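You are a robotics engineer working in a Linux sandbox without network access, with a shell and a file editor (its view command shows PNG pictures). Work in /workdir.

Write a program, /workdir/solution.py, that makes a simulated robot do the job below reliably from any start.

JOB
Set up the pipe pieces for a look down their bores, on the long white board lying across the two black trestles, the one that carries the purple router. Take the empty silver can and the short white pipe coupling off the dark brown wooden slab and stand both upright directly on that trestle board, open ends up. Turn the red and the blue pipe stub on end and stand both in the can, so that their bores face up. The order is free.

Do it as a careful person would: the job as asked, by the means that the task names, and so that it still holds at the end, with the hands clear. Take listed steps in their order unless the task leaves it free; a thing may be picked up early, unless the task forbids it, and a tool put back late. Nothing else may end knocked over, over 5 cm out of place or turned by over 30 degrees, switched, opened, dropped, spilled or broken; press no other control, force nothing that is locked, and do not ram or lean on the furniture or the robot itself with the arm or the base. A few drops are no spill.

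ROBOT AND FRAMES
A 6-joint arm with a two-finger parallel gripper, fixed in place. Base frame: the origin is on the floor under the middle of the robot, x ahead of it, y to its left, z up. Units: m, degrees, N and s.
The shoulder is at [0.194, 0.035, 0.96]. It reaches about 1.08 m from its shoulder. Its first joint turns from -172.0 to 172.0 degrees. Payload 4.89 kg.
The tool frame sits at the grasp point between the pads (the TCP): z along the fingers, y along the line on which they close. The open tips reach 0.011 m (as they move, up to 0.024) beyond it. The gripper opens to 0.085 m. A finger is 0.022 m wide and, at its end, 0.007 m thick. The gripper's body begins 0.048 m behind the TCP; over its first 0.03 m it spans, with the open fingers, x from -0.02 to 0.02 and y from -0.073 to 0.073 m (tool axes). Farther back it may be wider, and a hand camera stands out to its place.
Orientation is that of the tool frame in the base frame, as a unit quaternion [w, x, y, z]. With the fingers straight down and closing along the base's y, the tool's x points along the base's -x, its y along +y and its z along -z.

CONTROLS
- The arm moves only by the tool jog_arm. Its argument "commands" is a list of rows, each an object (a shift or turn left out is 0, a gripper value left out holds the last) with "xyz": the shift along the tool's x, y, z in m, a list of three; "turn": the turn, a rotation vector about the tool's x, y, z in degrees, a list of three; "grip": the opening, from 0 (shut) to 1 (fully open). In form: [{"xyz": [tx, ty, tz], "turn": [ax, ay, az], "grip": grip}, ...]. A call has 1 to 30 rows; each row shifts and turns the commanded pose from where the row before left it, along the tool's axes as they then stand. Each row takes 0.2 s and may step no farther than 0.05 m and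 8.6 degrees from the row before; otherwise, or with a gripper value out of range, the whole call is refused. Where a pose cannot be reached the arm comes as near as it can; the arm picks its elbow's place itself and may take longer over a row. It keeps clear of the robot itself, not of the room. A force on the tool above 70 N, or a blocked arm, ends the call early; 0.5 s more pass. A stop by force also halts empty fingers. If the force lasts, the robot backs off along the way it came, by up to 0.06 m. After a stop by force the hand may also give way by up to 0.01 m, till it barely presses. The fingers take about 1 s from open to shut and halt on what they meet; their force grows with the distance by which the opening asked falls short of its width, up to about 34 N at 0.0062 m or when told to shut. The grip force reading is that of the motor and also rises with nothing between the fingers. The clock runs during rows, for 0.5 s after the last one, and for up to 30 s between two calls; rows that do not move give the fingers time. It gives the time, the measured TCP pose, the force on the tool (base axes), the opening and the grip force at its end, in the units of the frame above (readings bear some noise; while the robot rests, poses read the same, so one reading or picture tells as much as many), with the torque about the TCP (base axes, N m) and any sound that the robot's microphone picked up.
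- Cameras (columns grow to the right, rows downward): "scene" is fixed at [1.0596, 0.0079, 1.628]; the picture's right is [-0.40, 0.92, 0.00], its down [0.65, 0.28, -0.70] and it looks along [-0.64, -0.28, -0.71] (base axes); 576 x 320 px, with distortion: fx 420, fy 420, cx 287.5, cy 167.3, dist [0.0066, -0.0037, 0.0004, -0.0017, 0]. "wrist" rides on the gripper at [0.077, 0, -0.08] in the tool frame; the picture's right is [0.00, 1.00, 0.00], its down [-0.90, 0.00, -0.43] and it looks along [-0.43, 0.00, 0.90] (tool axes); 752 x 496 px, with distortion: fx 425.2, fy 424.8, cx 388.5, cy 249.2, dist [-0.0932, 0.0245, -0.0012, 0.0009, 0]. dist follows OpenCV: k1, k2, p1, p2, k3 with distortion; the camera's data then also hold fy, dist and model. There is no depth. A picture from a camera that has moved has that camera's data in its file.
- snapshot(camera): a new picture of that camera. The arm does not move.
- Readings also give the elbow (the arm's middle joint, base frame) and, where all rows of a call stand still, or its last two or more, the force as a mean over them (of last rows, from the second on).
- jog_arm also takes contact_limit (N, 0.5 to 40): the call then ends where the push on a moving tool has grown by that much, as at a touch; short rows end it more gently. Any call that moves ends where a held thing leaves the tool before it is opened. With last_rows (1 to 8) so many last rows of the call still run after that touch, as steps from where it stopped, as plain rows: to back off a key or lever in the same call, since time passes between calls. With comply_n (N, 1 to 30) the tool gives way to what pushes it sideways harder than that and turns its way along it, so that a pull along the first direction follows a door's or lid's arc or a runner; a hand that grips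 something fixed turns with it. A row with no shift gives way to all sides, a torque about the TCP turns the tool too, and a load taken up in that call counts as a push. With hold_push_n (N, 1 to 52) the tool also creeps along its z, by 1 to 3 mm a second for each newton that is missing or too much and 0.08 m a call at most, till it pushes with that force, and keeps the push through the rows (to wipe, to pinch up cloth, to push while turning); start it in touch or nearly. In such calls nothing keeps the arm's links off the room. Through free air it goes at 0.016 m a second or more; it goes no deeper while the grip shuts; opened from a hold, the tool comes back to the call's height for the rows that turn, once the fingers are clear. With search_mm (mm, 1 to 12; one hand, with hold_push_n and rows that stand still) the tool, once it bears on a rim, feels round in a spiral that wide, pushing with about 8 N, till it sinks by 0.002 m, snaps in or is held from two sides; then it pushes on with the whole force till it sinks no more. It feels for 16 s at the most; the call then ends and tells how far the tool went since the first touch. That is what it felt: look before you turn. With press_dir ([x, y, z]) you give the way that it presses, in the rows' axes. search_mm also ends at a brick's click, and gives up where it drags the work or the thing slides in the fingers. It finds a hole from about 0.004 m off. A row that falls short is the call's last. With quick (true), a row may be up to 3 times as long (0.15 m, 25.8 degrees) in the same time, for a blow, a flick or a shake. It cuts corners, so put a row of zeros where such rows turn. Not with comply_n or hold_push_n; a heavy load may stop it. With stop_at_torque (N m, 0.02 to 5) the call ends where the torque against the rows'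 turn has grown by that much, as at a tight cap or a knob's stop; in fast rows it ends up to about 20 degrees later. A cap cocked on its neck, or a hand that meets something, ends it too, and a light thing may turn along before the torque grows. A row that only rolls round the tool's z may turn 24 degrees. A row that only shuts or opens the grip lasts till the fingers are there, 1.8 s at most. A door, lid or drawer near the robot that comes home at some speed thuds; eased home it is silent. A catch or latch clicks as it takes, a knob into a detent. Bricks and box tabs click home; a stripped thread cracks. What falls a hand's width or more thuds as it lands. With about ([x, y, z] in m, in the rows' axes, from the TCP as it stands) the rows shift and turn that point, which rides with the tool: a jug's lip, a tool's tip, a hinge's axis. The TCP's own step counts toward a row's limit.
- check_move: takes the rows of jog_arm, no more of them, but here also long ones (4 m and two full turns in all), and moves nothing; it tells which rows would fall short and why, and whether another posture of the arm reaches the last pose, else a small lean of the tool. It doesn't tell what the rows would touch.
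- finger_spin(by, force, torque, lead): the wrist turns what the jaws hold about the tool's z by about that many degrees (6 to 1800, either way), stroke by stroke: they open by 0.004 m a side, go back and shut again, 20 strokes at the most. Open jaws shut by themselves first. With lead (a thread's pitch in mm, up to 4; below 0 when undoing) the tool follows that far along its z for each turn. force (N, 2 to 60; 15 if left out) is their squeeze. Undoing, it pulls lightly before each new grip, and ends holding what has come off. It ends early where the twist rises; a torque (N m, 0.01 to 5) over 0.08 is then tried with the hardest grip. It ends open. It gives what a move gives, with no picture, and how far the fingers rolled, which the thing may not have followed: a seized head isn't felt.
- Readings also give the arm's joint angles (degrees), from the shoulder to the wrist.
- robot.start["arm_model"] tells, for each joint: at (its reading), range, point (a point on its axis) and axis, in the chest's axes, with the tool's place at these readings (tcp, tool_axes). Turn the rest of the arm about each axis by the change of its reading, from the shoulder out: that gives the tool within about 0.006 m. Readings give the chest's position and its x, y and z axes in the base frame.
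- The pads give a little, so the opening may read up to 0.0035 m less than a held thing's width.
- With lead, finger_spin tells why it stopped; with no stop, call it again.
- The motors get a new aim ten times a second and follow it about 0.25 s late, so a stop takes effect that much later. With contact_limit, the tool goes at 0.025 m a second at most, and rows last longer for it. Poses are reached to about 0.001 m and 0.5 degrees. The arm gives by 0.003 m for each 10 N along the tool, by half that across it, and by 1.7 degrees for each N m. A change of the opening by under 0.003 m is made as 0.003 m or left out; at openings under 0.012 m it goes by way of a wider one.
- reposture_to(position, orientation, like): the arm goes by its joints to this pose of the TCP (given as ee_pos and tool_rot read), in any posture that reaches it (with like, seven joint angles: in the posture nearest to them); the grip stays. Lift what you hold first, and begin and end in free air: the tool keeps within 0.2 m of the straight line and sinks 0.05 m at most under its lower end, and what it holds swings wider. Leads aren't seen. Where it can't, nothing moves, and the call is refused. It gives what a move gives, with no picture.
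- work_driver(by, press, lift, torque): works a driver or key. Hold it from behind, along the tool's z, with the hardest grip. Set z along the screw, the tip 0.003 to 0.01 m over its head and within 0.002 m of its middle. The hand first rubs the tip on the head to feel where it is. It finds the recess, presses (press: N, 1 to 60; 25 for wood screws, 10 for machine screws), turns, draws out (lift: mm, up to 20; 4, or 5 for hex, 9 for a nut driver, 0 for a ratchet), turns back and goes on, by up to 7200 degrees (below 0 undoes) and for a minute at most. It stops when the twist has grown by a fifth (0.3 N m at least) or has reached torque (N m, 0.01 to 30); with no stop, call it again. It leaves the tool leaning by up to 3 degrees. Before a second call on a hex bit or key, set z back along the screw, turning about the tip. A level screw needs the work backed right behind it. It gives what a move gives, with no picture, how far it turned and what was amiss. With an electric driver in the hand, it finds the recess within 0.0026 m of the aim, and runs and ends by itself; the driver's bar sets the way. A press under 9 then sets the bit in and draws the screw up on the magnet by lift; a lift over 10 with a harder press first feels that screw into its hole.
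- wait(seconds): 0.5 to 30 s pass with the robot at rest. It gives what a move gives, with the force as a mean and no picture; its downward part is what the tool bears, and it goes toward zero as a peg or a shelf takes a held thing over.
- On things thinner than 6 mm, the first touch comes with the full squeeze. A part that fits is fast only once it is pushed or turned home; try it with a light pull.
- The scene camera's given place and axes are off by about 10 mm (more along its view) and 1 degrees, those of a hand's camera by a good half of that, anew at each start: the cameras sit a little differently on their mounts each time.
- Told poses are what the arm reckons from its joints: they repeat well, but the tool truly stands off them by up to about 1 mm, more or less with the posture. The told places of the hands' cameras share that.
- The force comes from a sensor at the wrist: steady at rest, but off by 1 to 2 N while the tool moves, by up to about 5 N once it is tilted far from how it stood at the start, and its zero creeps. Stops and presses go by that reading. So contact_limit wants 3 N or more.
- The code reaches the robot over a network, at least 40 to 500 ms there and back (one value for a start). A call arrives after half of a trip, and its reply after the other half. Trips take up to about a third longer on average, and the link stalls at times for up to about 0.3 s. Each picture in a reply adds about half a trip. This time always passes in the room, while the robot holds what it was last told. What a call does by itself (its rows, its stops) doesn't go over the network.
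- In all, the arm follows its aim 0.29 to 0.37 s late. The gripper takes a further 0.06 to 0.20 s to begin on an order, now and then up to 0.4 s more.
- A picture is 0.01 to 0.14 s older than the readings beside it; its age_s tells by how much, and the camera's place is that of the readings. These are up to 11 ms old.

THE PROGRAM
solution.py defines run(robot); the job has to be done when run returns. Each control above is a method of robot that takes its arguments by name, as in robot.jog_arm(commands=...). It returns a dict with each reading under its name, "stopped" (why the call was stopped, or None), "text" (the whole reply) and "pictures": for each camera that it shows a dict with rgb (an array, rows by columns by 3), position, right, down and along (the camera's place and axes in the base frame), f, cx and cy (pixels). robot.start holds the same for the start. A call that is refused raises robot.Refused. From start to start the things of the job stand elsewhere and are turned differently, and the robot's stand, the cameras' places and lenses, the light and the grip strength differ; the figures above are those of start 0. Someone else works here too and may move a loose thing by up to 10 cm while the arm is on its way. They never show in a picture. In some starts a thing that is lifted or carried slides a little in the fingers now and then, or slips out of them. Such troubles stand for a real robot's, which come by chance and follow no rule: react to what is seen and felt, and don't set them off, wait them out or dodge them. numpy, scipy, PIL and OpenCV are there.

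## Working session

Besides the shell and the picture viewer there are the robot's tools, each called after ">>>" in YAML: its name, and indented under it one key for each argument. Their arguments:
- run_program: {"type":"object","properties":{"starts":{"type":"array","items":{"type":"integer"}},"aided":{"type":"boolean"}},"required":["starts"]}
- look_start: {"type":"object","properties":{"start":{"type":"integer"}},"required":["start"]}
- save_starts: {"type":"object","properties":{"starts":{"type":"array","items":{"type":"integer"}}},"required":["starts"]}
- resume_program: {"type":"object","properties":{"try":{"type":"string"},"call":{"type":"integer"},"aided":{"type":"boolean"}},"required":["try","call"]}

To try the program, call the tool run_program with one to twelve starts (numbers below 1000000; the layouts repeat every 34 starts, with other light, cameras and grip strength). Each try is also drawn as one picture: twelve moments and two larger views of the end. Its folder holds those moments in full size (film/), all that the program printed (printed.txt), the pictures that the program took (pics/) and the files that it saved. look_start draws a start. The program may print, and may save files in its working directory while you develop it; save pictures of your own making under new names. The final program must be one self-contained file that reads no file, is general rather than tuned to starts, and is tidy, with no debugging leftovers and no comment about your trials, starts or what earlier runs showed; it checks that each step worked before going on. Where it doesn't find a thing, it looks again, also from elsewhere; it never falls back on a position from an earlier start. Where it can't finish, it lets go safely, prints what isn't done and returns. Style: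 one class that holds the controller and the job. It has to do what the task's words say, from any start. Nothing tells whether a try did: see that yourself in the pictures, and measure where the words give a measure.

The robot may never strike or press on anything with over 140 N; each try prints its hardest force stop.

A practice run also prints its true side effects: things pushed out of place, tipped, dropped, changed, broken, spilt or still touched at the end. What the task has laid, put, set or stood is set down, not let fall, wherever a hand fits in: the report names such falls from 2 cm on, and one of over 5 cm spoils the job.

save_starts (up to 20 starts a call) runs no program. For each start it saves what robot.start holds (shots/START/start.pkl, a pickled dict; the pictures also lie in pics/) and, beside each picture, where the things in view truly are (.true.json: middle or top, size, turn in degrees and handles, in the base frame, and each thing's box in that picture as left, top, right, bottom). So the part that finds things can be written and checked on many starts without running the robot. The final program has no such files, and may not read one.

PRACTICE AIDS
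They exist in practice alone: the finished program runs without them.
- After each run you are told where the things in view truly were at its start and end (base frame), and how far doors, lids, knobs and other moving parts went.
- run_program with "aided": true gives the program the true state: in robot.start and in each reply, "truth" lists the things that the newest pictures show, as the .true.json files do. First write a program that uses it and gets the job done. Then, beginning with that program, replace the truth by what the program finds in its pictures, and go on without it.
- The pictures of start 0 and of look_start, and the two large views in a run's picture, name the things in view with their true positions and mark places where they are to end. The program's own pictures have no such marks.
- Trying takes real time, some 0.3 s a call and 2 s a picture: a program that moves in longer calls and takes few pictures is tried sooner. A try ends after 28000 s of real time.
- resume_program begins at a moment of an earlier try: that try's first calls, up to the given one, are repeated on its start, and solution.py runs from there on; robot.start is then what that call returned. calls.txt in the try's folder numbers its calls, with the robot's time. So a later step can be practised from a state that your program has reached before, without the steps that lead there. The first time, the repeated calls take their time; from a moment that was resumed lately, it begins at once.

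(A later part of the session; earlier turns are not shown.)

>>> run_program:
  starts: [1,8,9,12,13,16,17,20,23,29]
  aided: true

```text
start 1: the program ran to its end; ended at 278 s after 153 calls; force stops 0; side effects: none; picture: runs/006_start1/film.png
truly, at the start (base frame, m): stir stick can middle [0.735, -0.099, 0.899], turned 100.0 degrees; primed board middle [0.68, 0.02, 0.799], turned -83.0 degrees; drain coupling middle [0.758, -0.218, 0.861], turned -55.0 degrees; red pipe stub middle [0.739, -0.315, 0.818], turned -165.0 degrees; blue pipe stub middle [0.645, -0.527, 0.818], turned -39.0 degrees; walnut worktop sample middle [0.76, -0.15, 0.824], turned -83.0 degrees
truly, at the end (base frame, m): stir stick can middle [0.696, 0.052, 0.869], turned 100.0 degrees; primed board middle [0.68, 0.02, 0.799], turned -83.0 degrees; drain coupling middle [0.616, -0.109, 0.831], turned -60.0 degrees; red pipe stub middle [0.716, 0.053, 0.883], turned -139.0 degrees; blue pipe stub middle [0.696, 0.052, 0.883], turned -138.0 degrees; walnut worktop sample middle [0.76, -0.15, 0.824], turned -83.0 degrees; trim router middle [0.636, 0.399, 0.903], turned -170.0 degrees
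 0.0], [0.0, 1.0, 0.0], [0.0, 0.0, 1.0]]
stopped in row 10: the force on the tool changed by as much as was asked; the commanded pose now lies on the row's line, as far along as the tool got
touch z -0.002695671145812817
  jog 1 None err [-0.1  0.  -0.1] F [-2.7, -3.5, -0.8] w 0.0396 0.1 t 236.7
  grip 0 0.0159 41.2 [-2.7, -3.4, -0.9] None
  jog 6 None err [-0.1 -0.1  0.2] F [-2.6, -3.4, -1.6] w 0.0159 40.6 t 240.4
{'name': 'blue pipe stub', 'centre': [0.645, -0.527, 0.868], 'size': [0.14, 0.018, 0.018], 'yaw': -39.0, 'tilt': 0, 'foot_top_z': [0.858, 0.877]}
[-2.84, -3.29, -1.67] [0.24, -0.37, 0.38]
  jog 5 None err [ 0.4  0.  -0.5] F [-2.2, -3.3, -1.7] w 0.0159 40.6 t 243.4
  jog 30 None err [-0.3  1.2 -1.8] F [-2.1, -2.9, -0.5] w 0.0159 41.1 t 250.2
  jog 16 None err [ 0.4 -0.3 -1.3] F [-1.8, -2.9, -0.6] w 0.0159 41.1 t 254.1
{'name': 'blue pipe stub', 'centre': [0.697, 0.052, 1.03], 'size': [0.14, 0.018, 0.018], 'yaw': -150.0, 'tilt': 89, 'foot_top_z': [0.96, 1.1]} {'name': 'stir stick can', 'centre': [0.696, 0.052, 0.869], 'size': [0.08, 0.08, 0.12], 'yaw': 100.0, 'tilt': 0, 'foot_top_z': [0.809, 0.929]}
  jog 29 None err [ 0.  -0.4  1.2] F [-1.3, -2.6, 0.1] w 0.0156 41.6 t 261.0
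  jog 20 stopped in row 12: the force on the tool changed by as much as was asked; the commanded pose now lies on the row's line, as far along as the tool got err [ 0.1 -0.3 12. ] F [-0.9, -3.3, 1.0] w 0.0156 40.5 t 263.9
time: 263.9
ee_pos: [0.6807, 0.0508, 0.9429]
tool_rot: [0.353, -0.037, 0.935, 0.013]
force: [-0.9, -3.3, 1.0]
moment: [0.31, -0.18, 0.29]
width: 0.0156
gripper_force: 40.5
joint angles: [-12.1, 16.8, 0.0, 124.8, 181.7, 79.1, -12.7]
elbow: [0.1809, -0.019, 1.3671]
joints allow a turn about the tool's z of: [180.0, -160.0]
chest position: [0.0, -0.0001, 0.9601]
chest axes: [[1.0, 0.0, 0.0], [0.0, 1.0, 0.0], [0.0, 0.0, 1.0]]
stopped in row 12: the force on the tool changed by as much as was asked; the commanded pose now lies on the row's line, as far along as the tool got
touch z 0.0020150222280211905
  grip 0.024 0.0243 0.0 [-1.5, -3.0, 0.4] None
  jog 10 None err [-0.3 -0.6 -0.8] F [-1.0, -2.7, 0.1] w 0.0243 0.1 t 268.3
  jog 4 None err [-0.2  0.5  0.6] F [-1.4, -2.8, 0.0] w 0.0243 0.1 t 269.9
  grip 0.085 0.0849 0.1 [-1.3, -2.7, -0.1] None
  jog 26 None err [ 0.6 -0.1 -0.3] F [-0.7, -0.5, 0.1] w 0.0849 0.1 t 277.8
{'name': 'blue pipe stub', 'centre': [0.696, 0.052, 0.883], 'size': [0.14, 0.018, 0.018], 'yaw': -138.0, 'tilt': 90, 'foot_top_z': [0.813, 0.953]}

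start 8: the program ran to its end; ended at 328 s after 153 calls; force stops 0; side effects: none; picture: runs/006_start8/film.png
truly, at the start (base frame, m): stir stick can middle [0.722, -0.094, 0.899], turned 15.0 degrees; primed board middle [0.63, 0.02, 0.799], turned -83.0 degrees; drain coupling middle [0.741, -0.213, 0.861], turned 115.0 degrees; red pipe stub middle [0.723, -0.315, 0.818], turned -1.0 degrees; blue pipe stub middle [0.658, -0.39, 0.818], turned -170.0 degrees; battery pack middle [0.59, 0.4, 1.021], turned -170.0 degrees; walnut worktop sample middle [0.71, -0.15, 0.824], turned -83.0 degrees
truly, at the end (base frame, m): stir stick can middle [0.648, 0.052, 0.869], turned 14.0 degrees; primed board middle [0.63, 0.02, 0.799], turned -83.0 degrees; drain coupling middle [0.566, -0.109, 0.831], turned 116.0 degrees; red pipe stub middle [0.67, 0.056, 0.883], turned -159.0 degrees; blue pipe stub middle [0.64, 0.05, 0.883], turned 167.0 degrees; walnut worktop sample middle [0.71, -0.15, 0.824], turned -83.0 degrees; trim router middle [0.586, 0.399, 0.903], turned -170.0 degrees
hest axes: [[1.0, 0.0, 0.0], [0.0, 1.0, 0.0], [0.0, 0.0, 1.0]]
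stopped in row 10: the force on the tool changed by as much as was asked; the commanded pose now lies on the row's line, as far along as the tool got
touch z -0.002595671145812828
  jog 1 None err [ 0.1 -0.1  0.3] F [-4.4, -2.1, 0.1] w 0.0402 0.0 t 280.2
  grip 0 0.016 26.5 [-4.2, -2.6, -0.1] None
  jog 6 None err [-1.2 -0.4  0.1] F [-4.4, -2.2, -0.9] w 0.016 27.1 t 284.9
{'name': 'blue pipe stub', 'centre': [0.683, -0.353, 0.868], 'size': [0.14, 0.018, 0.018], 'yaw': 40.0, 'tilt': 1, 'foot_top_z': [0.858, 0.878]}
[-4.39, -2.31, -0.93] [0.21, -0.53, -0.05]
  jog 5 None err [ 0.2 -0.2  0.3] F [-4.2, -2.1, -0.7] w 0.016 27.1 t 288.8
  jog 30 None err [-0.   0.4 -0.6] F [-3.2, -1.6, -0.2] w 0.016 27.1 t 295.8
  jog 18 None err [ 0.8 -0.2  0.9] F [-3.6, -1.4, 0.1] w 0.016 26.8 t 300.5
{'name': 'blue pipe stub', 'centre': [0.646, 0.051, 1.031], 'size': [0.14, 0.018, 0.018], 'yaw': -168.0, 'tilt': 86, 'foot_top_z': [0.961, 1.102]} {'name': 'stir stick can', 'centre': [0.648, 0.052, 0.869], 'size': [0.08, 0.08, 0.12], 'yaw': 14.0, 'tilt': 0, 'foot_top_z': [0.809, 0.929]}
  jog 29 None err [1.  0.2 1. ] F [-3.8, -0.9, 0.0] w 0.016 27.1 t 308.4
  jog 20 stopped in row 10: the force on the tool changed by as much as was asked; the commanded pose now lies on the row's line, as far along as the tool got err [ 0.1 -0.2 12.6] F [-3.3, -1.1, 0.8] w 0.016 26.3 t 311.2
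time: 311.2
ee_pos: [0.6322, 0.051, 0.9433]
tool_rot: [0.35, -0.041, 0.936, 0.015]
force: [-3.3, -1.1, 0.8]
moment: [0.05, -0.49, 0.06]
width: 0.016
gripper_force: 26.3
joint angles: [-13.7, 11.1, 0.0, 132.2, 182.7, 77.9, -14.4]
elbow: [0.1411, -0.013, 1.377]
joints allow a turn about the tool's z of: [190.0, -160.0]
chest position: [0.0, 0.0002, 0.9599]
chest axes: [[1.0, 0.0, 0.0], [0.0, 1.0, 0.0], [0.0, 0.0, 1.0]]
stopped in row 10: the force on the tool changed by as much as was asked; the commanded pose now lies on the row's line, as far along as the tool got
touch z 0.002630649497962878
  grip 0.024 0.025 0.1 [-3.8, -0.9, 0.6] None
  jog 10 None err [ 0.5  0.6 -0.4] F [-3.9, -1.2, -0.2] w 0.025 0.2 t 316.7
  jog 4 None err [ 0.1 -0.5  0.2] F [-4.1, -0.9, -0.2] w 0.025 0.0 t 318.5
  grip 0.085 0.085 0.0 [-4.1, -1.5, -0.2] None
  jog 25 None err [-0.5  0.5 -0.8] F [-0.8, 0.2, 0.2] w 0.085 0.0 t 327.1
{'name': 'blue pipe stub', 'centre': [0.64, 0.05, 0.883], 'size': [0.14, 0.018, 0.018], 'yaw': 167.0, 'tilt': 90, 'foot_top_z': [0.813, 0.953]}

start 9: the program ran to its end; ended at 322 s after 177 calls; force stops 0; side effects: none; picture: runs/006_start9/film.png
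truly, at the start (base frame, m): stir stick can middle [0.653, -0.095, 0.899], turned -180.0 degrees; primed board middle [0.58, 0.02, 0.799], turned -83.0 degrees; drain coupling middle [0.649, -0.21, 0.861], turned -72.0 degrees; red pipe stub middle [0.634, -0.518, 0.818], turned 162.0 degrees; blue pipe stub middle [0.705, -0.332, 0.818], turned -179.0 degrees; battery pack middle [0.54, 0.4, 1.021], turned -170.0 degrees; trim router middle [0.536, 0.399, 0.903], turned -170.0 degrees; walnut worktop sample middle [0.66, -0.15, 0.824], turned -83.0 degrees
truly, at the end (base frame, m): stir stick can middle [0.597, 0.052, 0.869], turned -179.0 degrees; primed board middle [0.58, 0.02, 0.799], turned -83.0 degrees; drain coupling middle [0.515, -0.109, 0.831], turned -75.0 degrees; red pipe stub middle [0.593, 0.054, 0.883], turned -1.0 degrees; blue pipe stub middle [0.575, 0.051, 0.894], turned -2.0 degrees; walnut worktop sample middle [0.66, -0.15, 0.824], turned -83.0 degrees; battery pack middle [0.54, 0.4, 1.021], turned -170.0 degrees; trim router middle [0.536, 0.399, 0.903], turned -170.0 degrees
og 30 None err [ 0.7 -0.2 -1.2] F [1.3, 0.1, 0.7] w 0.016 36.8 t 295.6
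  jog 18 None err [-0.1  0.6  0. ] F [1.5, 1.9, 0.4] w 0.0155 37.3 t 300.0
{'name': 'blue pipe stub', 'centre': [0.595, 0.053, 1.031], 'size': [0.14, 0.018, 0.018], 'yaw': -171.0, 'tilt': 86, 'foot_top_z': [0.961, 1.102]} {'name': 'stir stick can', 'centre': [0.597, 0.052, 0.869], 'size': [0.08, 0.08, 0.12], 'yaw': -179.0, 'tilt': 0, 'foot_top_z': [0.809, 0.929]}
  jog 29 stopped in row 29: the force on the tool changed by as much as was asked; the commanded pose now lies on the row's line, as far along as the tool got err [ 0.5 -0.7  8.7] F [1.8, 1.7, 2.7] w 0.0155 36.7 t 306.8
time: 306.8
ee_pos: [0.5825, 0.0507, 0.9574]
tool_rot: [0.35, -0.05, 0.935, 0.013]
force: [1.8, 1.7, 2.7]
moment: [-0.24, 0.38, -0.14]
width: 0.0155
gripper_force: 36.7
joint angles: [-15.8, 2.7, 0.0, 139.0, 180.8, 76.5, -17.1]
elbow: [0.0812, 0.0009, 1.3852]
joints allow a turn about the tool's z of: [190.0, -150.0]
chest position: [-0.0002, -0.0, 0.96]
chest axes: [[1.0, 0.0, 0.0], [0.0, 1.0, 0.0], [0.0, 0.0, 1.0]]
stopped in row 29: the force on the tool changed by as much as was asked; the commanded pose now lies on the row's line, as far along as the tool got
  jog 27 stopped in row 3: the force on the tool changed by as much as was asked; the commanded pose now lies on the row's line, as far along as the tool got err [ 0.2 -0.7 26.7] F [2.1, 2.0, 1.8] w 0.0155 36.6 t 308.0
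time: 308.0
ee_pos: [0.5822, 0.0507, 0.9574]
tool_rot: [0.35, -0.05, 0.935, 0.012]
force: [2.1, 2.0, 1.8]
moment: [-0.27, 0.36, -0.15]
width: 0.0155
gripper_force: 36.6
joint angles: [-15.8, 2.6, 0.0, 139.0, 180.8, 76.5, -17.1]
elbow: [0.0812, 0.0009, 1.3852]
joints allow a turn about the tool's z of: [190.0, -150.0]
chest position: [-0.0002, -0.0, 0.96]
chest axes: [[1.0, 0.0, 0.0], [0.0, 1.0, 0.0], [0.0, 0.0, 1.0]]
stopped in row 3: the force on the tool changed by as much as was asked; the commanded pose now lies on the row's line, as far along as the tool got
touch z 0.016735724401695906
  grip 0.024 0.0244 0.0 [1.8, 2.1, 1.4] None
  jog 10 None err [-0.1 -0.2 -0.3] F [1.8, 1.3, 1.0] w 0.0244 0.0 t 312.4
  jog 5 None err [0.1 0.  0.8] F [2.2, 1.4, 0.8] w 0.0244 0.0 t 314.1
  grip 0.085 0.0853 0.0 [2.5, 1.6, 0.5] None
  jog 25 None err [-0.6  0.6 -0.5] F [0.2, 0.2, 0.5] w 0.0853 0.0 t 321.8
{'name': 'blue pipe stub', 'centre': [0.575, 0.051, 0.894], 'size': [0.14, 0.018, 0.018], 'yaw': -2.0, 'tilt': 100, 'foot_top_z': [0.823, 0.964]}

start 12: the program ran to its end; ended at 224 s after 130 calls; force stops 0; side effects: none; picture: runs/006_start12/film.png
truly, at the start (base frame, m): stir stick can middle [0.295, -0.538, 0.899], turned 121.0 degrees; primed board middle [0.283, -0.665, 0.799], turned 52.0 degrees; drain coupling middle [0.38, -0.47, 0.861], turned -45.0 degrees; red pipe stub middle [0.519, -0.454, 0.818], turned -137.0 degrees; blue pipe stub middle [0.615, -0.071, 0.818], turned -138.0 degrees
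truly, at the end (base frame, m): stir stick can middle [0.249, -0.676, 0.869], turned 121.0 degrees; primed board middle [0.283, -0.665, 0.799], turned 52.0 degrees; drain coupling middle [0.42, -0.62, 0.831], turned -45.0 degrees; red pipe stub middle [0.254, -0.697, 0.883], turned 107.0 degrees; blue pipe stub middle [0.245, -0.667, 0.883], turned -110.0 degrees; walnut worktop sample middle [0.346, -0.488, 0.824], turned 52.0 degrees; battery pack middle [0.042, -0.962, 1.021], turned -35.0 degrees; trim router middle [0.045, -0.964, 0.903], turned -35.0 degrees
st axes: [[1.0, 0.0, 0.0], [0.0, 1.0, 0.0], [0.0, 0.0, 1.0]]
stopped in row 10: the force on the tool changed by as much as was asked; the commanded pose now lies on the row's line, as far along as the tool got
touch z -0.00239567114581285
  jog 1 None err [0.2 0.1 0.2] F [-0.6, 0.1, 0.4] w 0.0404 0.1 t 183.3
  grip 0 0.016 29.6 [-0.5, 0.1, 0.3] None
  jog 6 None err [-0.3 -0.1 -0.2] F [-0.7, 0.0, -0.4] w 0.016 29.9 t 186.8
{'name': 'blue pipe stub', 'centre': [0.614, -0.071, 0.867], 'size': [0.14, 0.018, 0.018], 'yaw': -138.0, 'tilt': 1, 'foot_top_z': [0.858, 0.877]}
[-0.76, 0.17, -0.38] [0.02, -0.11, 0.03]
  jog 5 None err [0.  1.1 0.1] F [-1.0, 0.1, -0.7] w 0.016 29.8 t 189.7
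  jog 30 None err [-0.8  0.8  1.2] F [0.0, 0.4, -0.9] w 0.016 29.7 t 196.4
  jog 21 None err [-0.9 -0.2 -1.1] F [-0.4, -1.0, -2.0] w 0.016 29.2 t 201.2
{'name': 'blue pipe stub', 'centre': [0.247, -0.673, 1.029], 'size': [0.14, 0.018, 0.018], 'yaw': 105.0, 'tilt': 85, 'foot_top_z': [0.959, 1.1]} {'name': 'stir stick can', 'centre': [0.249, -0.676, 0.869], 'size': [0.08, 0.08, 0.12], 'yaw': 121.0, 'tilt': 0, 'foot_top_z': [0.809, 0.929]}
  jog 29 None err [-0.4 -0.3 -0.3] F [-0.4, -1.0, -1.1] w 0.016 30.0 t 207.9
  jog 18 stopped in row 7: the force on the tool changed by as much as was asked; the commanded pose now lies on the row's line, as far along as the tool got err [-1.2  0.5 12.7] F [-0.8, -0.9, 0.0] w 0.016 29.8 t 210.0
time: 210.0
ee_pos: [0.2435, -0.6602, 0.9443]
tool_rot: [0.278, 0.566, 0.747, -0.213]
force: [-0.8, -0.9, 0.0]
moment: [0.09, -0.21, 0.08]
width: 0.016
gripper_force: 29.8
joint angles: [-89.1, 23.1, 0.0, 114.2, 177.5, 80.6, -11.3]
elbow: [0.07, -0.167, 1.3509]
joints allow a turn about the tool's z of: [180.0, -160.0]
chest position: [-0.0001, -0.0, 0.9599]
chest axes: [[1.0, 0.0, 0.0], [0.0, 1.0, 0.0], [0.0, 0.0, 1.0]]
stopped in row 7: the force on the tool changed by as much as was asked; the commanded pose now lies on the row's line, as far along as the tool got
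touch z 0.0027361264244003536
  grip 0.024 0.0244 0.1 [-0.7, -0.9, -0.8] None
  jog 10 None err [ 0.4 -0.6 -0.1] F [-0.8, -0.6, -1.8] w 0.0244 0.0 t 214.2
  jog 4 None err [0.1 0.9 0.1] F [-0.4, -0.7, -1.5] w 0.0244 0.1 t 215.7
  grip 0.085 0.0852 0.1 [-0.4, -1.0, -1.5] None
  jog 26 None err [-0.7 -0.2 -0.6] F [-0.1, 0.3, -0.1] w 0.0852 0.1 t 223.6
{'name': 'blue pipe stub', 'centre': [0.245, -0.667, 0.883], 'size': [0.14, 0.018, 0.018], 'yaw': -110.0, 'tilt': 90, 'foot_top_z': [0.813, 0.953]}

start 13: the program ran to its end; ended at 238 s after 131 calls; force stops 0; side effects: none; picture: runs/006_start13/film.png
truly, at the start (base frame, m): stir stick can middle [0.703, 0.355, 0.899], turned 180.0 degrees; primed board middle [0.63, 0.47, 0.799], turned -83.0 degrees; drain coupling middle [0.74, 0.242, 0.861], turned -53.0 degrees; red pipe stub middle [0.59, 0.11, 0.818], turned -140.0 degrees; blue pipe stub middle [0.811, -0.148, 0.818], turned -124.0 degrees
truly, at the end (base frame, m): stir stick can middle [0.645, 0.503, 0.869], turned -174.0 degrees; primed board middle [0.63, 0.47, 0.799], turned -83.0 degrees; drain coupling middle [0.565, 0.341, 0.831], turned -55.0 degrees; red pipe stub middle [0.663, 0.517, 0.883], turned -154.0 degrees; blue pipe stub middle [0.641, 0.498, 0.883], turned -91.0 degrees; walnut worktop sample middle [0.71, 0.3, 0.824], turned -83.0 degrees; battery pack middle [0.59, 0.85, 1.021], turned -170.0 degrees; trim router middle [0.587, 0.849, 0.903], turned -170.0 degrees
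8]
chest axes: [[1.0, 0.0, 0.0], [0.0, 1.0, 0.0], [0.0, 0.0, 1.0]]
stopped in row 10: the force on the tool changed by as much as was asked; the commanded pose now lies on the row's line, as far along as the tool got
touch z -0.002695671145812817
  jog 1 None err [ 0.  -0.2  0.1] F [-1.1, 0.2, -0.2] w 0.0402 0.0 t 193.1
  grip 0 0.016 22.0 [-1.3, 0.1, -0.1] None
  jog 6 None err [ 0.2  0.2 -0.4] F [-1.6, 0.0, -0.6] w 0.016 22.4 t 196.9
{'name': 'blue pipe stub', 'centre': [0.811, -0.148, 0.867], 'size': [0.14, 0.018, 0.018], 'yaw': -123.0, 'tilt': 0, 'foot_top_z': [0.858, 0.877]}
[-1.37, 0.14, -0.54] [-0.02, -0.08, 0.12]
  jog 8 None err [-0.2 -0.7 -0.4] F [-1.2, -0.1, -0.5] w 0.016 22.3 t 200.5
  jog 30 None err [1.2 0.7 0.7] F [0.1, -0.4, -1.2] w 0.016 22.0 t 207.3
  jog 30 None err [ 0.2 -0.2  0.3] F [1.9, -0.9, -0.8] w 0.016 22.2 t 214.1
{'name': 'blue pipe stub', 'centre': [0.643, 0.501, 1.031], 'size': [0.14, 0.018, 0.018], 'yaw': -133.0, 'tilt': 86, 'foot_top_z': [0.96, 1.102]} {'name': 'stir stick can', 'centre': [0.645, 0.503, 0.869], 'size': [0.08, 0.08, 0.12], 'yaw': -174.0, 'tilt': 0, 'foot_top_z': [0.809, 0.929]}
  jog 29 None err [0.6 0.3 0.6] F [1.8, -0.8, -0.6] w 0.016 21.6 t 221.0
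  jog 19 stopped in row 10: the force on the tool changed by as much as was asked; the commanded pose now lies on the row's line, as far along as the tool got err [ 0.9 -0.3 12.6] F [1.4, -1.2, 0.1] w 0.016 22.1 t 223.4
time: 223.4
ee_pos: [0.6338, 0.4929, 0.9438]
tool_rot: [0.329, -0.325, 0.879, 0.121]
force: [1.4, -1.2, 0.1]
moment: [0.07, 0.16, 0.17]
width: 0.016
gripper_force: 22.1
joint angles: [27.8, 30.6, 0.0, 101.7, 172.6, 81.7, -9.7]
elbow: [0.2481, 0.1069, 1.326]
joints allow a turn about the tool's z of: [180.0, -160.0]
chest position: [0.0001, -0.0001, 0.9598]
chest axes: [[1.0, 0.0, 0.0], [0.0, 1.0, 0.0], [0.0, 0.0, 1.0]]
stopped in row 10: the force on the tool changed by as much as was asked; the commanded pose now lies on the row's line, as far along as the tool got
touch z 0.002578315926887953
  grip 0.024 0.0238 0.0 [1.6, -0.6, -0.3] None
  jog 10 None err [0.1 0.2 0.2] F [1.6, -0.4, -0.8] w 0.0238 0.0 t 227.7
  jog 3 None err [-0.1  0.1 -0.2] F [1.3, -0.7, -0.8] w 0.0238 0.1 t 229.1
  grip 0.085 0.085 0.1 [1.4, -1.1, -0.9] None
  jog 29 None err [-0.6  0.5 -0.3] F [0.1, 0.1, -0.7] w 0.085 0.1 t 237.8
{'name': 'blue pipe stub', 'centre': [0.641, 0.498, 0.883], 'size': [0.14, 0.018, 0.018], 'yaw': -91.0, 'tilt': 90, 'foot_top_z': [0.813, 0.953]}

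start 16: the program crashed; ended at 184 s after 90 calls; force stops 6, the hardest at 104 N; side effects: stick pot tipped; picture: runs/006_start16/film.png
truly, at the start (base frame, m): stir stick can middle [0.703, -0.195, 0.899], turned -180.0 degrees; primed board middle [0.63, -0.08, 0.799], turned -83.0 degrees; drain coupling middle [0.717, -0.31, 0.861], turned -180.0 degrees; red pipe stub middle [0.595, -0.43, 0.818], turned 145.0 degrees; blue pipe stub middle [0.648, -0.564, 0.818], turned -31.0 degrees; battery pack middle [0.59, 0.3, 1.021], turned -170.0 degrees
truly, at the end (base frame, m): primed board middle [0.63, -0.08, 0.799], turned -83.0 degrees; drain coupling middle [0.696, -0.294, 0.861], turned -168.0 degrees; red pipe stub middle [0.595, -0.43, 0.818], turned 145.0 degrees; blue pipe stub middle [0.732, -0.648, 0.818], turned 31.0 degrees; walnut worktop sample middle [0.71, -0.25, 0.824], turned -83.0 degrees; copper elbow middle [0.708, -0.706, 0.818], turned -172.0 degrees
0.4] w 0.0407 0.0 t 149.7
time: 149.7
ee_pos: [0.6105, -0.4412, 0.9303]
tool_rot: [0.011, 0.301, 0.953, -0.004]
force: [-0.3, 0.2, 0.4]
moment: [-0.03, -0.04, 0.01]
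width: 0.0407
gripper_force: 0.0
joint angles: [-49.7, 32.0, 0.0, 80.6, 113.9, 89.8, -14.6]
elbow: [0.2109, -0.1671, 1.3211]
joints allow a turn about the tool's z of: [190.0, -160.0]
chest position: [-0.0, -0.0002, 0.96]
chest axes: [[1.0, 0.0, 0.0], [0.0, 1.0, 0.0], [0.0, 0.0, 1.0]]
stops so far: 6, the hardest at 104 N
stopped in row 3: the force on the tool changed by as much as was asked; the commanded pose now lies on the row's line, as far along as the tool got
touch z 0.09587504693368543
  jog 1 None err [-0.1 -0.1 -1.2] F [-0.1, 0.4, -3.7] w 0.0407 0.0 t 150.9
  grip 0 0.0 28.0 [-0.2, 0.4, 1.7] None
  jog 6 None err [ 0.  -0.1 -0.2] F [-0.5, 0.1, -0.1] w 0.0 28.5 t 155.4
{'name': 'red pipe stub', 'centre': [0.595, -0.43, 0.818], 'size': [0.14, 0.018, 0.018], 'yaw': 145.0, 'tilt': 0, 'foot_top_z': [0.808, 0.827]}
[-0.02, 0.09, -0.19] [-0.02, 0.01, 0.0]
  jog 27 None err [-0.1  0.3 -0.2] F [-0.5, 0.5, -0.4] w 0.0 28.5 t 163.4
  jog 9 None err [ 0.2  0.3 -0.7] F [0.3, 0.3, 0.4] w 0.0 27.7 t 166.1
  jog 10 None err [-0.1  0.1  0.5] F [0.6, 0.4, 0.0] w 0.0 28.0 t 169.1
  grip 0.035 0.035 0.0 [0.6, 0.3, 0.2] None
  jog 7 None err [-0.9  0.7  0.4] F [0.7, 0.4, -0.6] w 0.035 0.0 t 173.2
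  grip 0.085 0.0847 0.0 [0.1, 0.2, -0.4] None
  jog 29 None err [ 0.8 -0.5  0.7] F [0.2, 0.5, -0.1] w 0.0847 0.2 t 181.8
  grip 0.04 0.0395 0.1 [0.1, 0.4, 0.0] None
Traceback (most recent call last):
  File "solution.py", line 168, in run
    try: j.run()
         ~~~~~^^
  File "solution.py", line 164, in run
    s.stub('red pipe stub',(0.014,5),bc+0.38*u)
    ~~~~~~^^^^^^^^^^^^^^^^^^^^^^^^^^^^^^^^^^^^^
  File "solution.py", line 147, in stub
    G=s.pick(n,0.02,45,1); rel=np.linalg.inv(G)@S
  File "solution.py", line 126, in pick
    G=s.stubpose(n,g,al,sg); s.go(sh(G,UP*0.15) if s.arm.ik(sh(G,UP*0.15),s.q) is not None else sh(G,UP*0.08))
                             ~~~~^^^^^^^^^^^^^^^^^^^^^^^^^^^^^^^^^^^^^^^^^^^^^^^^^^^^^^^^^^^^^^^^^^^^^^^^^^^^^
  File "solution.py", line 86, in go
    if q1 is None: raise RuntimeError('no ik')
                   ^^^^^^^^^^^^^^^^^^^^^^^^^^^
RuntimeError: no ik

start 17: the program ran to its end; ended at 293 s after 152 calls; force stops 0; side effects: none; picture: runs/006_start17/film.png
truly, at the start (base frame, m): stir stick can middle [0.753, -0.095, 0.899], turned 180.0 degrees; primed board middle [0.68, 0.02, 0.799], turned -83.0 degrees; drain coupling middle [0.745, -0.181, 0.861], turned -170.0 degrees; red pipe stub middle [0.624, -0.373, 0.818], turned 52.0 degrees; blue pipe stub middle [0.634, -0.521, 0.818], turned 121.0 degrees
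truly, at the end (base frame, m): stir stick can middle [0.695, 0.05, 0.869], turned -179.0 degrees; primed board middle [0.68, 0.02, 0.799], turned -83.0 degrees; drain coupling middle [0.615, -0.109, 0.831], turned -170.0 degrees; red pipe stub middle [0.718, 0.051, 0.883], turned -171.0 degrees; blue pipe stub middle [0.688, 0.049, 0.883], turned -82.0 degrees; walnut worktop sample middle [0.76, -0.15, 0.824], turned -83.0 degrees; battery pack middle [0.64, 0.4, 1.021], turned -170.0 degrees; trim router middle [0.636, 0.399, 0.903], turned -170.0 degrees
chest axes: [[1.0, 0.0, 0.0], [0.0, 1.0, 0.0], [0.0, 0.0, 1.0]]
stopped in row 11: the force on the tool changed by as much as was asked; the commanded pose now lies on the row's line, as far along as the tool got
touch z -0.002295671145812861
  jog 1 None err [0.8 0.5 0. ] F [-0.3, 0.0, -0.8] w 0.0403 0.1 t 248.0
  grip 0 0.016 26.5 [-0.4, 0.1, -0.8] None
  jog 6 None err [ 0.2  0.8 -0.3] F [-0.1, 0.2, -1.7] w 0.016 26.4 t 252.2
{'name': 'blue pipe stub', 'centre': [0.733, -0.351, 0.867], 'size': [0.14, 0.018, 0.018], 'yaw': 40.0, 'tilt': 0, 'foot_top_z': [0.858, 0.877]}
[-0.3, 0.34, -1.59] [0.05, -0.18, -0.02]
  jog 5 None err [ 0.1 -0.4  0.2] F [-0.3, 0.3, -1.4] w 0.016 27.1 t 255.8
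  jog 30 None err [-0.1  0.3 -0.6] F [0.2, 0.0, -1.1] w 0.016 26.7 t 262.6
  jog 18 None err [-0.4  0.3 -1. ] F [0.4, 0.0, -1.5] w 0.016 26.7 t 267.1
{'name': 'blue pipe stub', 'centre': [0.692, 0.049, 1.028], 'size': [0.14, 0.018, 0.018], 'yaw': -165.0, 'tilt': 87, 'foot_top_z': [0.958, 1.099]} {'name': 'stir stick can', 'centre': [0.695, 0.05, 0.869], 'size': [0.08, 0.08, 0.12], 'yaw': -179.0, 'tilt': 0, 'foot_top_z': [0.809, 0.929]}
  jog 29 None err [ 0.5  0.3 -0.9] F [-0.2, 0.1, -0.8] w 0.016 27.0 t 274.6
  jog 18 stopped in row 7: the force on the tool changed by as much as was asked; the commanded pose now lies on the row's line, as far along as the tool got err [-0.4 -0.  13.9] F [0.4, 0.7, -0.2] w 0.016 26.9 t 276.8
time: 276.8
ee_pos: [0.6785, 0.049, 0.9449]
tool_rot: [0.348, -0.035, 0.937, 0.014]
force: [0.4, 0.7, -0.2]
moment: [-0.06, -0.05, -0.01]
width: 0.016
gripper_force: 26.9
joint angles: [-12.3, 16.1, 0.0, 124.7, 180.2, 79.2, -12.6]
elbow: [0.1761, -0.0179, 1.3681]
joints allow a turn about the tool's z of: [180.0, -160.0]
chest position: [-0.0001, -0.0001, 0.9599]
chest axes: [[1.0, 0.0, 0.0], [0.0, 1.0, 0.0], [0.0, 0.0, 1.0]]
stopped in row 7: the force on the tool changed by as much as was asked; the commanded pose now lies on the row's line, as far along as the tool got
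touch z 0.003911586218068641
  grip 0.024 0.0248 0.0 [0.2, 0.5, -0.7] None
  jog 10 None err [ 0.4  0.  -0.2] F [0.1, 0.4, -0.8] w 0.0248 0.0 t 281.7
  jog 4 None err [-0.7  0.   0. ] F [0.3, 0.3, -0.9] w 0.0248 0.1 t 283.4
  grip 0.085 0.0851 0.1 [0.4, 0.1, -1.0] None
  jog 26 None err [-0.1 -0.3  0.1] F [0.5, -0.3, 0.1] w 0.0851 0.1 t 292.1
{'name': 'blue pipe stub', 'centre': [0.688, 0.049, 0.883], 'size': [0.14, 0.018, 0.018], 'yaw': -82.0, 'tilt': 90, 'foot_top_z': [0.813, 0.953]}

start 20: the program ran to its end; ended at 243 s after 132 calls; force stops 0; side effects: none; picture: runs/006_start20/film.png
truly, at the start (base frame, m): stir stick can middle [0.716, -0.108, 0.899], turned -15.0 degrees; primed board middle [0.63, 0.02, 0.799], turned -83.0 degrees; drain coupling middle [0.694, -0.217, 0.861], turned -37.0 degrees; red pipe stub middle [0.579, -0.573, 0.818], turned -106.0 degrees; blue pipe stub middle [0.625, -0.366, 0.818], turned -68.0 degrees; battery pack middle [0.59, 0.4, 1.021], turned -170.0 degrees; trim router middle [0.586, 0.399, 0.903], turned -170.0 degrees; trim router switch middle [0.582, 0.444, 0.919], turned to -0.0 degrees (shut 0.0, open 50.0)
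truly, at the end (base frame, m): stir stick can middle [0.646, 0.052, 0.869], turned -15.0 degrees; primed board middle [0.63, 0.02, 0.799], turned -83.0 degrees; drain coupling middle [0.565, -0.109, 0.831], turned -37.0 degrees; red pipe stub middle [0.668, 0.053, 0.883], turned 167.0 degrees; blue pipe stub middle [0.64, 0.053, 0.883], turned 144.0 degrees; walnut worktop sample middle [0.71, -0.15, 0.824], turned -83.0 degrees; battery pack middle [0.59, 0.4, 1.021], turned -170.0 degrees; trim router middle [0.586, 0.399, 0.903], turned -170.0 degrees
truly, parts that move: trim router switch turns from 0 (shut) to 50 (open) degrees: -0 at the start, -0 to -0 on the way, -0 at the end
0, 0.0], [0.0, 1.0, 0.0], [0.0, 0.0, 1.0]]
stopped in row 10: the force on the tool changed by as much as was asked; the commanded pose now lies on the row's line, as far along as the tool got
touch z -0.002195671145812872
  jog 1 None err [-0.1  0.2 -0.1] F [0.2, -1.1, -1.5] w 0.04 0.1 t 203.0
  grip 0 0.0159 25.6 [-0.3, -0.4, -1.1] None
  jog 6 None err [-0.5 -0.4  0. ] F [-0.5, -0.9, -2.2] w 0.0159 25.8 t 206.9
{'name': 'blue pipe stub', 'centre': [0.625, -0.366, 0.867], 'size': [0.14, 0.018, 0.018], 'yaw': -68.0, 'tilt': 0, 'foot_top_z': [0.858, 0.877]}
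[-0.32, -0.75, -2.08] [-0.1, -0.11, 0.11]
  jog 6 None err [-0.1 -0.2  0.2] F [-0.7, -0.6, -2.0] w 0.0159 25.8 t 210.2
  jog 30 None err [-0.2  0.5  0.5] F [-0.7, -1.0, -1.4] w 0.0159 25.7 t 217.0
  jog 10 None err [-0.   0.1 -0.5] F [-1.0, -0.8, -1.1] w 0.0159 26.0 t 219.8
{'name': 'blue pipe stub', 'centre': [0.643, 0.052, 1.03], 'size': [0.14, 0.018, 0.018], 'yaw': 179.0, 'tilt': 86, 'foot_top_z': [0.96, 1.101]} {'name': 'stir stick can', 'centre': [0.646, 0.052, 0.869], 'size': [0.08, 0.08, 0.12], 'yaw': -15.0, 'tilt': 0, 'foot_top_z': [0.809, 0.929]}
  jog 29 None err [ 1.1  0.7 -1.1] F [-0.7, -0.3, -0.8] w 0.0159 26.1 t 226.7
  jog 17 stopped in row 8: the force on the tool changed by as much as was asked; the commanded pose now lies on the row's line, as far along as the tool got err [ 1.3  0.5 12.9] F [-0.7, -0.7, 0.1] w 0.0159 26.0 t 228.9
time: 228.9
ee_pos: [0.6315, 0.0509, 0.9441]
tool_rot: [0.354, -0.042, 0.934, 0.019]
force: [-0.7, -0.7, 0.1]
moment: [0.09, -0.17, 0.06]
width: 0.0159
gripper_force: 26.0
joint angles: [-14.0, 11.1, 0.0, 132.6, 183.5, 77.0, -14.5]
elbow: [0.141, -0.0129, 1.377]
joints allow a turn about the tool's z of: [190.0, -160.0]
chest position: [-0.0001, 0.0, 0.9599]
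chest axes: [[1.0, 0.0, 0.0], [0.0, 1.0, 0.0], [0.0, 0.0, 1.0]]
stopped in row 8: the force on the tool changed by as much as was asked; the commanded pose now lies on the row's line, as far along as the tool got
touch z 0.0029069795232588014
  grip 0.024 0.0244 0.0 [-0.8, -0.8, -0.5] None
  jog 10 None err [ 0.3 -0.  -0.4] F [-0.6, -0.4, -0.8] w 0.0244 0.1 t 233.2
  jog 4 None err [-0.4 -0.1 -0.2] F [-0.7, -0.8, -1.2] w 0.0244 0.0 t 234.7
  grip 0.085 0.0851 0.0 [-0.6, -0.7, -1.3] None
  jog 26 None err [-0.1  0.1  0.1] F [-0.6, -0.4, -0.9] w 0.0851 0.0 t 242.8
{'name': 'blue pipe stub', 'centre': [0.64, 0.053, 0.883], 'size': [0.14, 0.018, 0.018], 'yaw': 144.0, 'tilt': 90, 'foot_top_z': [0.813, 0.953]}

start 23: the program ran to its end; ended at 232 s after 130 calls; force stops 0; side effects: none; picture: runs/006_start23/film.png
truly, at the start (base frame, m): stir stick can middle [0.667, -0.09, 0.899], turned 60.0 degrees; primed board middle [0.58, 0.02, 0.799], turned -83.0 degrees; drain coupling middle [0.644, -0.22, 0.861], turned -137.0 degrees; red pipe stub middle [0.63, -0.389, 0.818], turned -122.0 degrees; blue pipe stub middle [0.659, -0.521, 0.818], turned -2.0 degrees; battery pack middle [0.54, 0.4, 1.021], turned -170.0 degrees
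truly, at the end (base frame, m): stir stick can middle [0.596, 0.051, 0.869], turned 61.0 degrees; primed board middle [0.58, 0.02, 0.799], turned -83.0 degrees; drain coupling middle [0.516, -0.11, 0.831], turned -138.0 degrees; red pipe stub middle [0.618, 0.053, 0.883], turned -156.0 degrees; blue pipe stub middle [0.588, 0.049, 0.883], turned -161.0 degrees; walnut worktop sample middle [0.66, -0.15, 0.824], turned -83.0 degrees; trim router middle [0.536, 0.399, 0.903], turned -170.0 degrees
2, 0.9599]
chest axes: [[1.0, 0.0, 0.0], [0.0, 1.0, 0.0], [0.0, 0.0, 1.0]]
stopped in row 10: the force on the tool changed by as much as was asked; the commanded pose now lies on the row's line, as far along as the tool got
touch z -0.002695671145812817
  jog 1 None err [-0.2 -0.1  0. ] F [0.5, 0.3, -0.3] w 0.0403 0.0 t 191.4
  grip 0 0.0161 42.8 [0.4, 0.3, -0.3] None
  jog 6 None err [ 0.8  0.  -0.5] F [0.6, 0.3, -0.6] w 0.0161 43.0 t 194.9
{'name': 'blue pipe stub', 'centre': [0.659, -0.521, 0.867], 'size': [0.14, 0.018, 0.018], 'yaw': -1.0, 'tilt': 1, 'foot_top_z': [0.857, 0.877]}
[0.66, 0.3, -0.83] [0.0, 0.0, -0.03]
  jog 5 None err [0.2 0.3 0.1] F [0.7, 0.0, -1.0] w 0.0161 42.8 t 197.8
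  jog 30 None err [ 0.5  0.5 -1.1] F [0.5, -0.6, -0.5] w 0.0161 43.5 t 204.5
  jog 20 None err [0.3 0.2 0.2] F [0.7, -0.3, -0.6] w 0.0161 43.1 t 209.2
{'name': 'blue pipe stub', 'centre': [0.593, 0.05, 1.031], 'size': [0.14, 0.018, 0.018], 'yaw': -166.0, 'tilt': 85, 'foot_top_z': [0.96, 1.102]} {'name': 'stir stick can', 'centre': [0.596, 0.051, 0.869], 'size': [0.08, 0.08, 0.12], 'yaw': 61.0, 'tilt': 0, 'foot_top_z': [0.809, 0.929]}
  jog 29 None err [-0.2 -0.2 -0.3] F [0.5, 0.3, -0.7] w 0.0161 43.0 t 216.0
  jog 18 stopped in row 9: the force on the tool changed by as much as was asked; the commanded pose now lies on the row's line, as far along as the tool got err [-0.3 -0.3 12.3] F [0.8, -0.1, 0.4] w 0.0161 42.9 t 218.3
time: 218.3
ee_pos: [0.5802, 0.0495, 0.9436]
tool_rot: [0.346, -0.039, 0.937, 0.017]
force: [0.8, -0.1, 0.4]
moment: [0.03, 0.0, 0.04]
width: 0.0161
gripper_force: 42.9
joint angles: [-16.0, 4.5, 0.0, 139.9, 183.1, 76.4, -16.0]
elbow: [0.0939, -0.003, 1.384]
joints allow a turn about the tool's z of: [190.0, -150.0]
chest position: [0.0, 0.0002, 0.9599]
chest axes: [[1.0, 0.0, 0.0], [0.0, 1.0, 0.0], [0.0, 0.0, 1.0]]
stopped in row 9: the force on the tool changed by as much as was asked; the commanded pose now lies on the row's line, as far along as the tool got
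touch z 0.0023306850928462852
  grip 0.024 0.0245 0.1 [0.3, 0.1, -0.3] None
  jog 10 None err [ 1.   0.3 -0.6] F [0.5, -0.3, -0.7] w 0.0245 0.0 t 222.6
  jog 5 None err [-1.1  0.4 -0.2] F [0.6, -0.2, -0.7] w 0.0245 0.1 t 224.3
  grip 0.085 0.0851 0.1 [0.6, -0.4, -0.6] None
  jog 25 None err [-0.3  0.9  0.4] F [-0.5, 0.0, 0.1] w 0.0851 0.1 t 231.8
{'name': 'blue pipe stub', 'centre': [0.588, 0.049, 0.883], 'size': [0.14, 0.018, 0.018], 'yaw': -161.0, 'tilt': 90, 'foot_top_z': [0.813, 0.953]}

start 29: the program ran to its end; ended at 280 s after 152 calls; force stops 0; side effects: pex stub on the floor; picture: runs/006_start29/film.png
truly, at the start (base frame, m): stir stick can middle [0.693, -0.185, 0.899], turned -123.0 degrees; primed board middle [0.63, -0.08, 0.799], turned -83.0 degrees; drain coupling middle [0.714, -0.33, 0.861], turned 9.0 degrees; red pipe stub middle [0.59, -0.443, 0.818], turned -100.0 degrees; blue pipe stub middle [0.776, -0.494, 0.818], turned -45.0 degrees
truly, at the end (base frame, m): stir stick can middle [0.652, -0.061, 0.869], turned -122.0 degrees; primed board middle [0.63, -0.08, 0.799], turned -83.0 degrees; drain coupling middle [0.566, -0.209, 0.831], turned 9.0 degrees; red pipe stub middle [0.673, -0.064, 0.883], turned 139.0 degrees; walnut worktop sample middle [0.71, -0.25, 0.824], turned -83.0 degrees; trim router middle [0.586, 0.299, 0.903], turned -170.0 degrees
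rr [ 0.2  0.7 -1. ] F [0.2, -0.4, 0.1] w 0.0155 33.9 t 253.9
  jog 21 None err [-0.  -1.   0.5] F [0.5, 0.5, 0.5] w 0.0155 33.6 t 259.0
{'name': 'blue pipe stub', 'centre': [0.652, -0.061, 1.031], 'size': [0.14, 0.018, 0.018], 'yaw': 179.0, 'tilt': 88, 'foot_top_z': [0.961, 1.102]} {'name': 'stir stick can', 'centre': [0.652, -0.061, 0.869], 'size': [0.08, 0.08, 0.12], 'yaw': -122.0, 'tilt': 0, 'foot_top_z': [0.809, 0.929]}
  jog 29 stopped in row 18: the force on the tool changed by as much as was asked; the commanded pose now lies on the row's line, as far along as the tool got err [ 0.4 -0.9 68.3] F [0.5, -0.2, 1.0] w 0.0155 33.8 t 263.8
time: 263.8
ee_pos: [0.6372, -0.0597, 1.0179]
tool_rot: [0.35, 0.049, 0.935, -0.018]
force: [0.5, -0.2, 1.0]
moment: [0.03, -0.09, -0.05]
width: 0.0155
gripper_force: 33.8
joint angles: [-24.4, 2.5, 0.0, 126.7, 168.7, 78.0, -14.1]
elbow: [0.08, -0.0011, 1.385]
joints allow a turn about the tool's z of: [190.0, -160.0]
chest position: [-0.0001, 0.0001, 0.96]
chest axes: [[1.0, 0.0, 0.0], [0.0, 1.0, 0.0], [0.0, 0.0, 1.0]]
stopped in row 18: the force on the tool changed by as much as was asked; the commanded pose now lies on the row's line, as far along as the tool got
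  jog 30 stopped in row 4: the force on the tool changed by as much as was asked; the commanded pose now lies on the row's line, as far along as the tool got err [-1.2  0.3 29.7] F [0.7, 0.0, 1.3] w 0.0155 33.6 t 265.2
time: 265.2
ee_pos: [0.6359, -0.0591, 1.0178]
tool_rot: [0.35, 0.049, 0.935, -0.018]
force: [0.7, 0.0, 1.3]
moment: [-0.01, -0.06, -0.05]
width: 0.0155
gripper_force: 33.6
joint angles: [-24.4, 2.3, 0.0, 126.9, 168.8, 78.0, -14.1]
elbow: [0.0791, -0.001, 1.3851]
joints allow a turn about the tool's z of: [190.0, -160.0]
chest position: [-0.0001, 0.0001, 0.96]
chest axes: [[1.0, 0.0, 0.0], [0.0, 1.0, 0.0], [0.0, 0.0, 1.0]]
stopped in row 4: the force on the tool changed by as much as was asked; the commanded pose now lies on the row's line, as far along as the tool got
touch z 0.0761788175562168
  grip 0.024 0.0244 0.2 [0.9, 0.2, 0.5] None
  jog 10 None err [ 0.5  0.4 -0.5] F [0.9, 0.8, 0.8] w 0.0244 0.0 t 270.1
  jog 4 None err [0.2 0.1 0.4] F [0.5, 0.5, 1.1] w 0.0244 0.1 t 271.7
  grip 0.085 0.0851 0.0 [0.6, 0.6, 0.8] None
  jog 23 None err [-0.4  0.4 -0.4] F [0.3, 0.1, 0.7] w 0.0851 0.0 t 279.3
{'name': 'blue pipe stub', 'centre': [0.756, -0.084, 0.009], 'size': [0.14, 0.018, 0.018], 'yaw': 176.0, 'tilt': 90, 'foot_top_z': [-0.001, 0.018]}
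```

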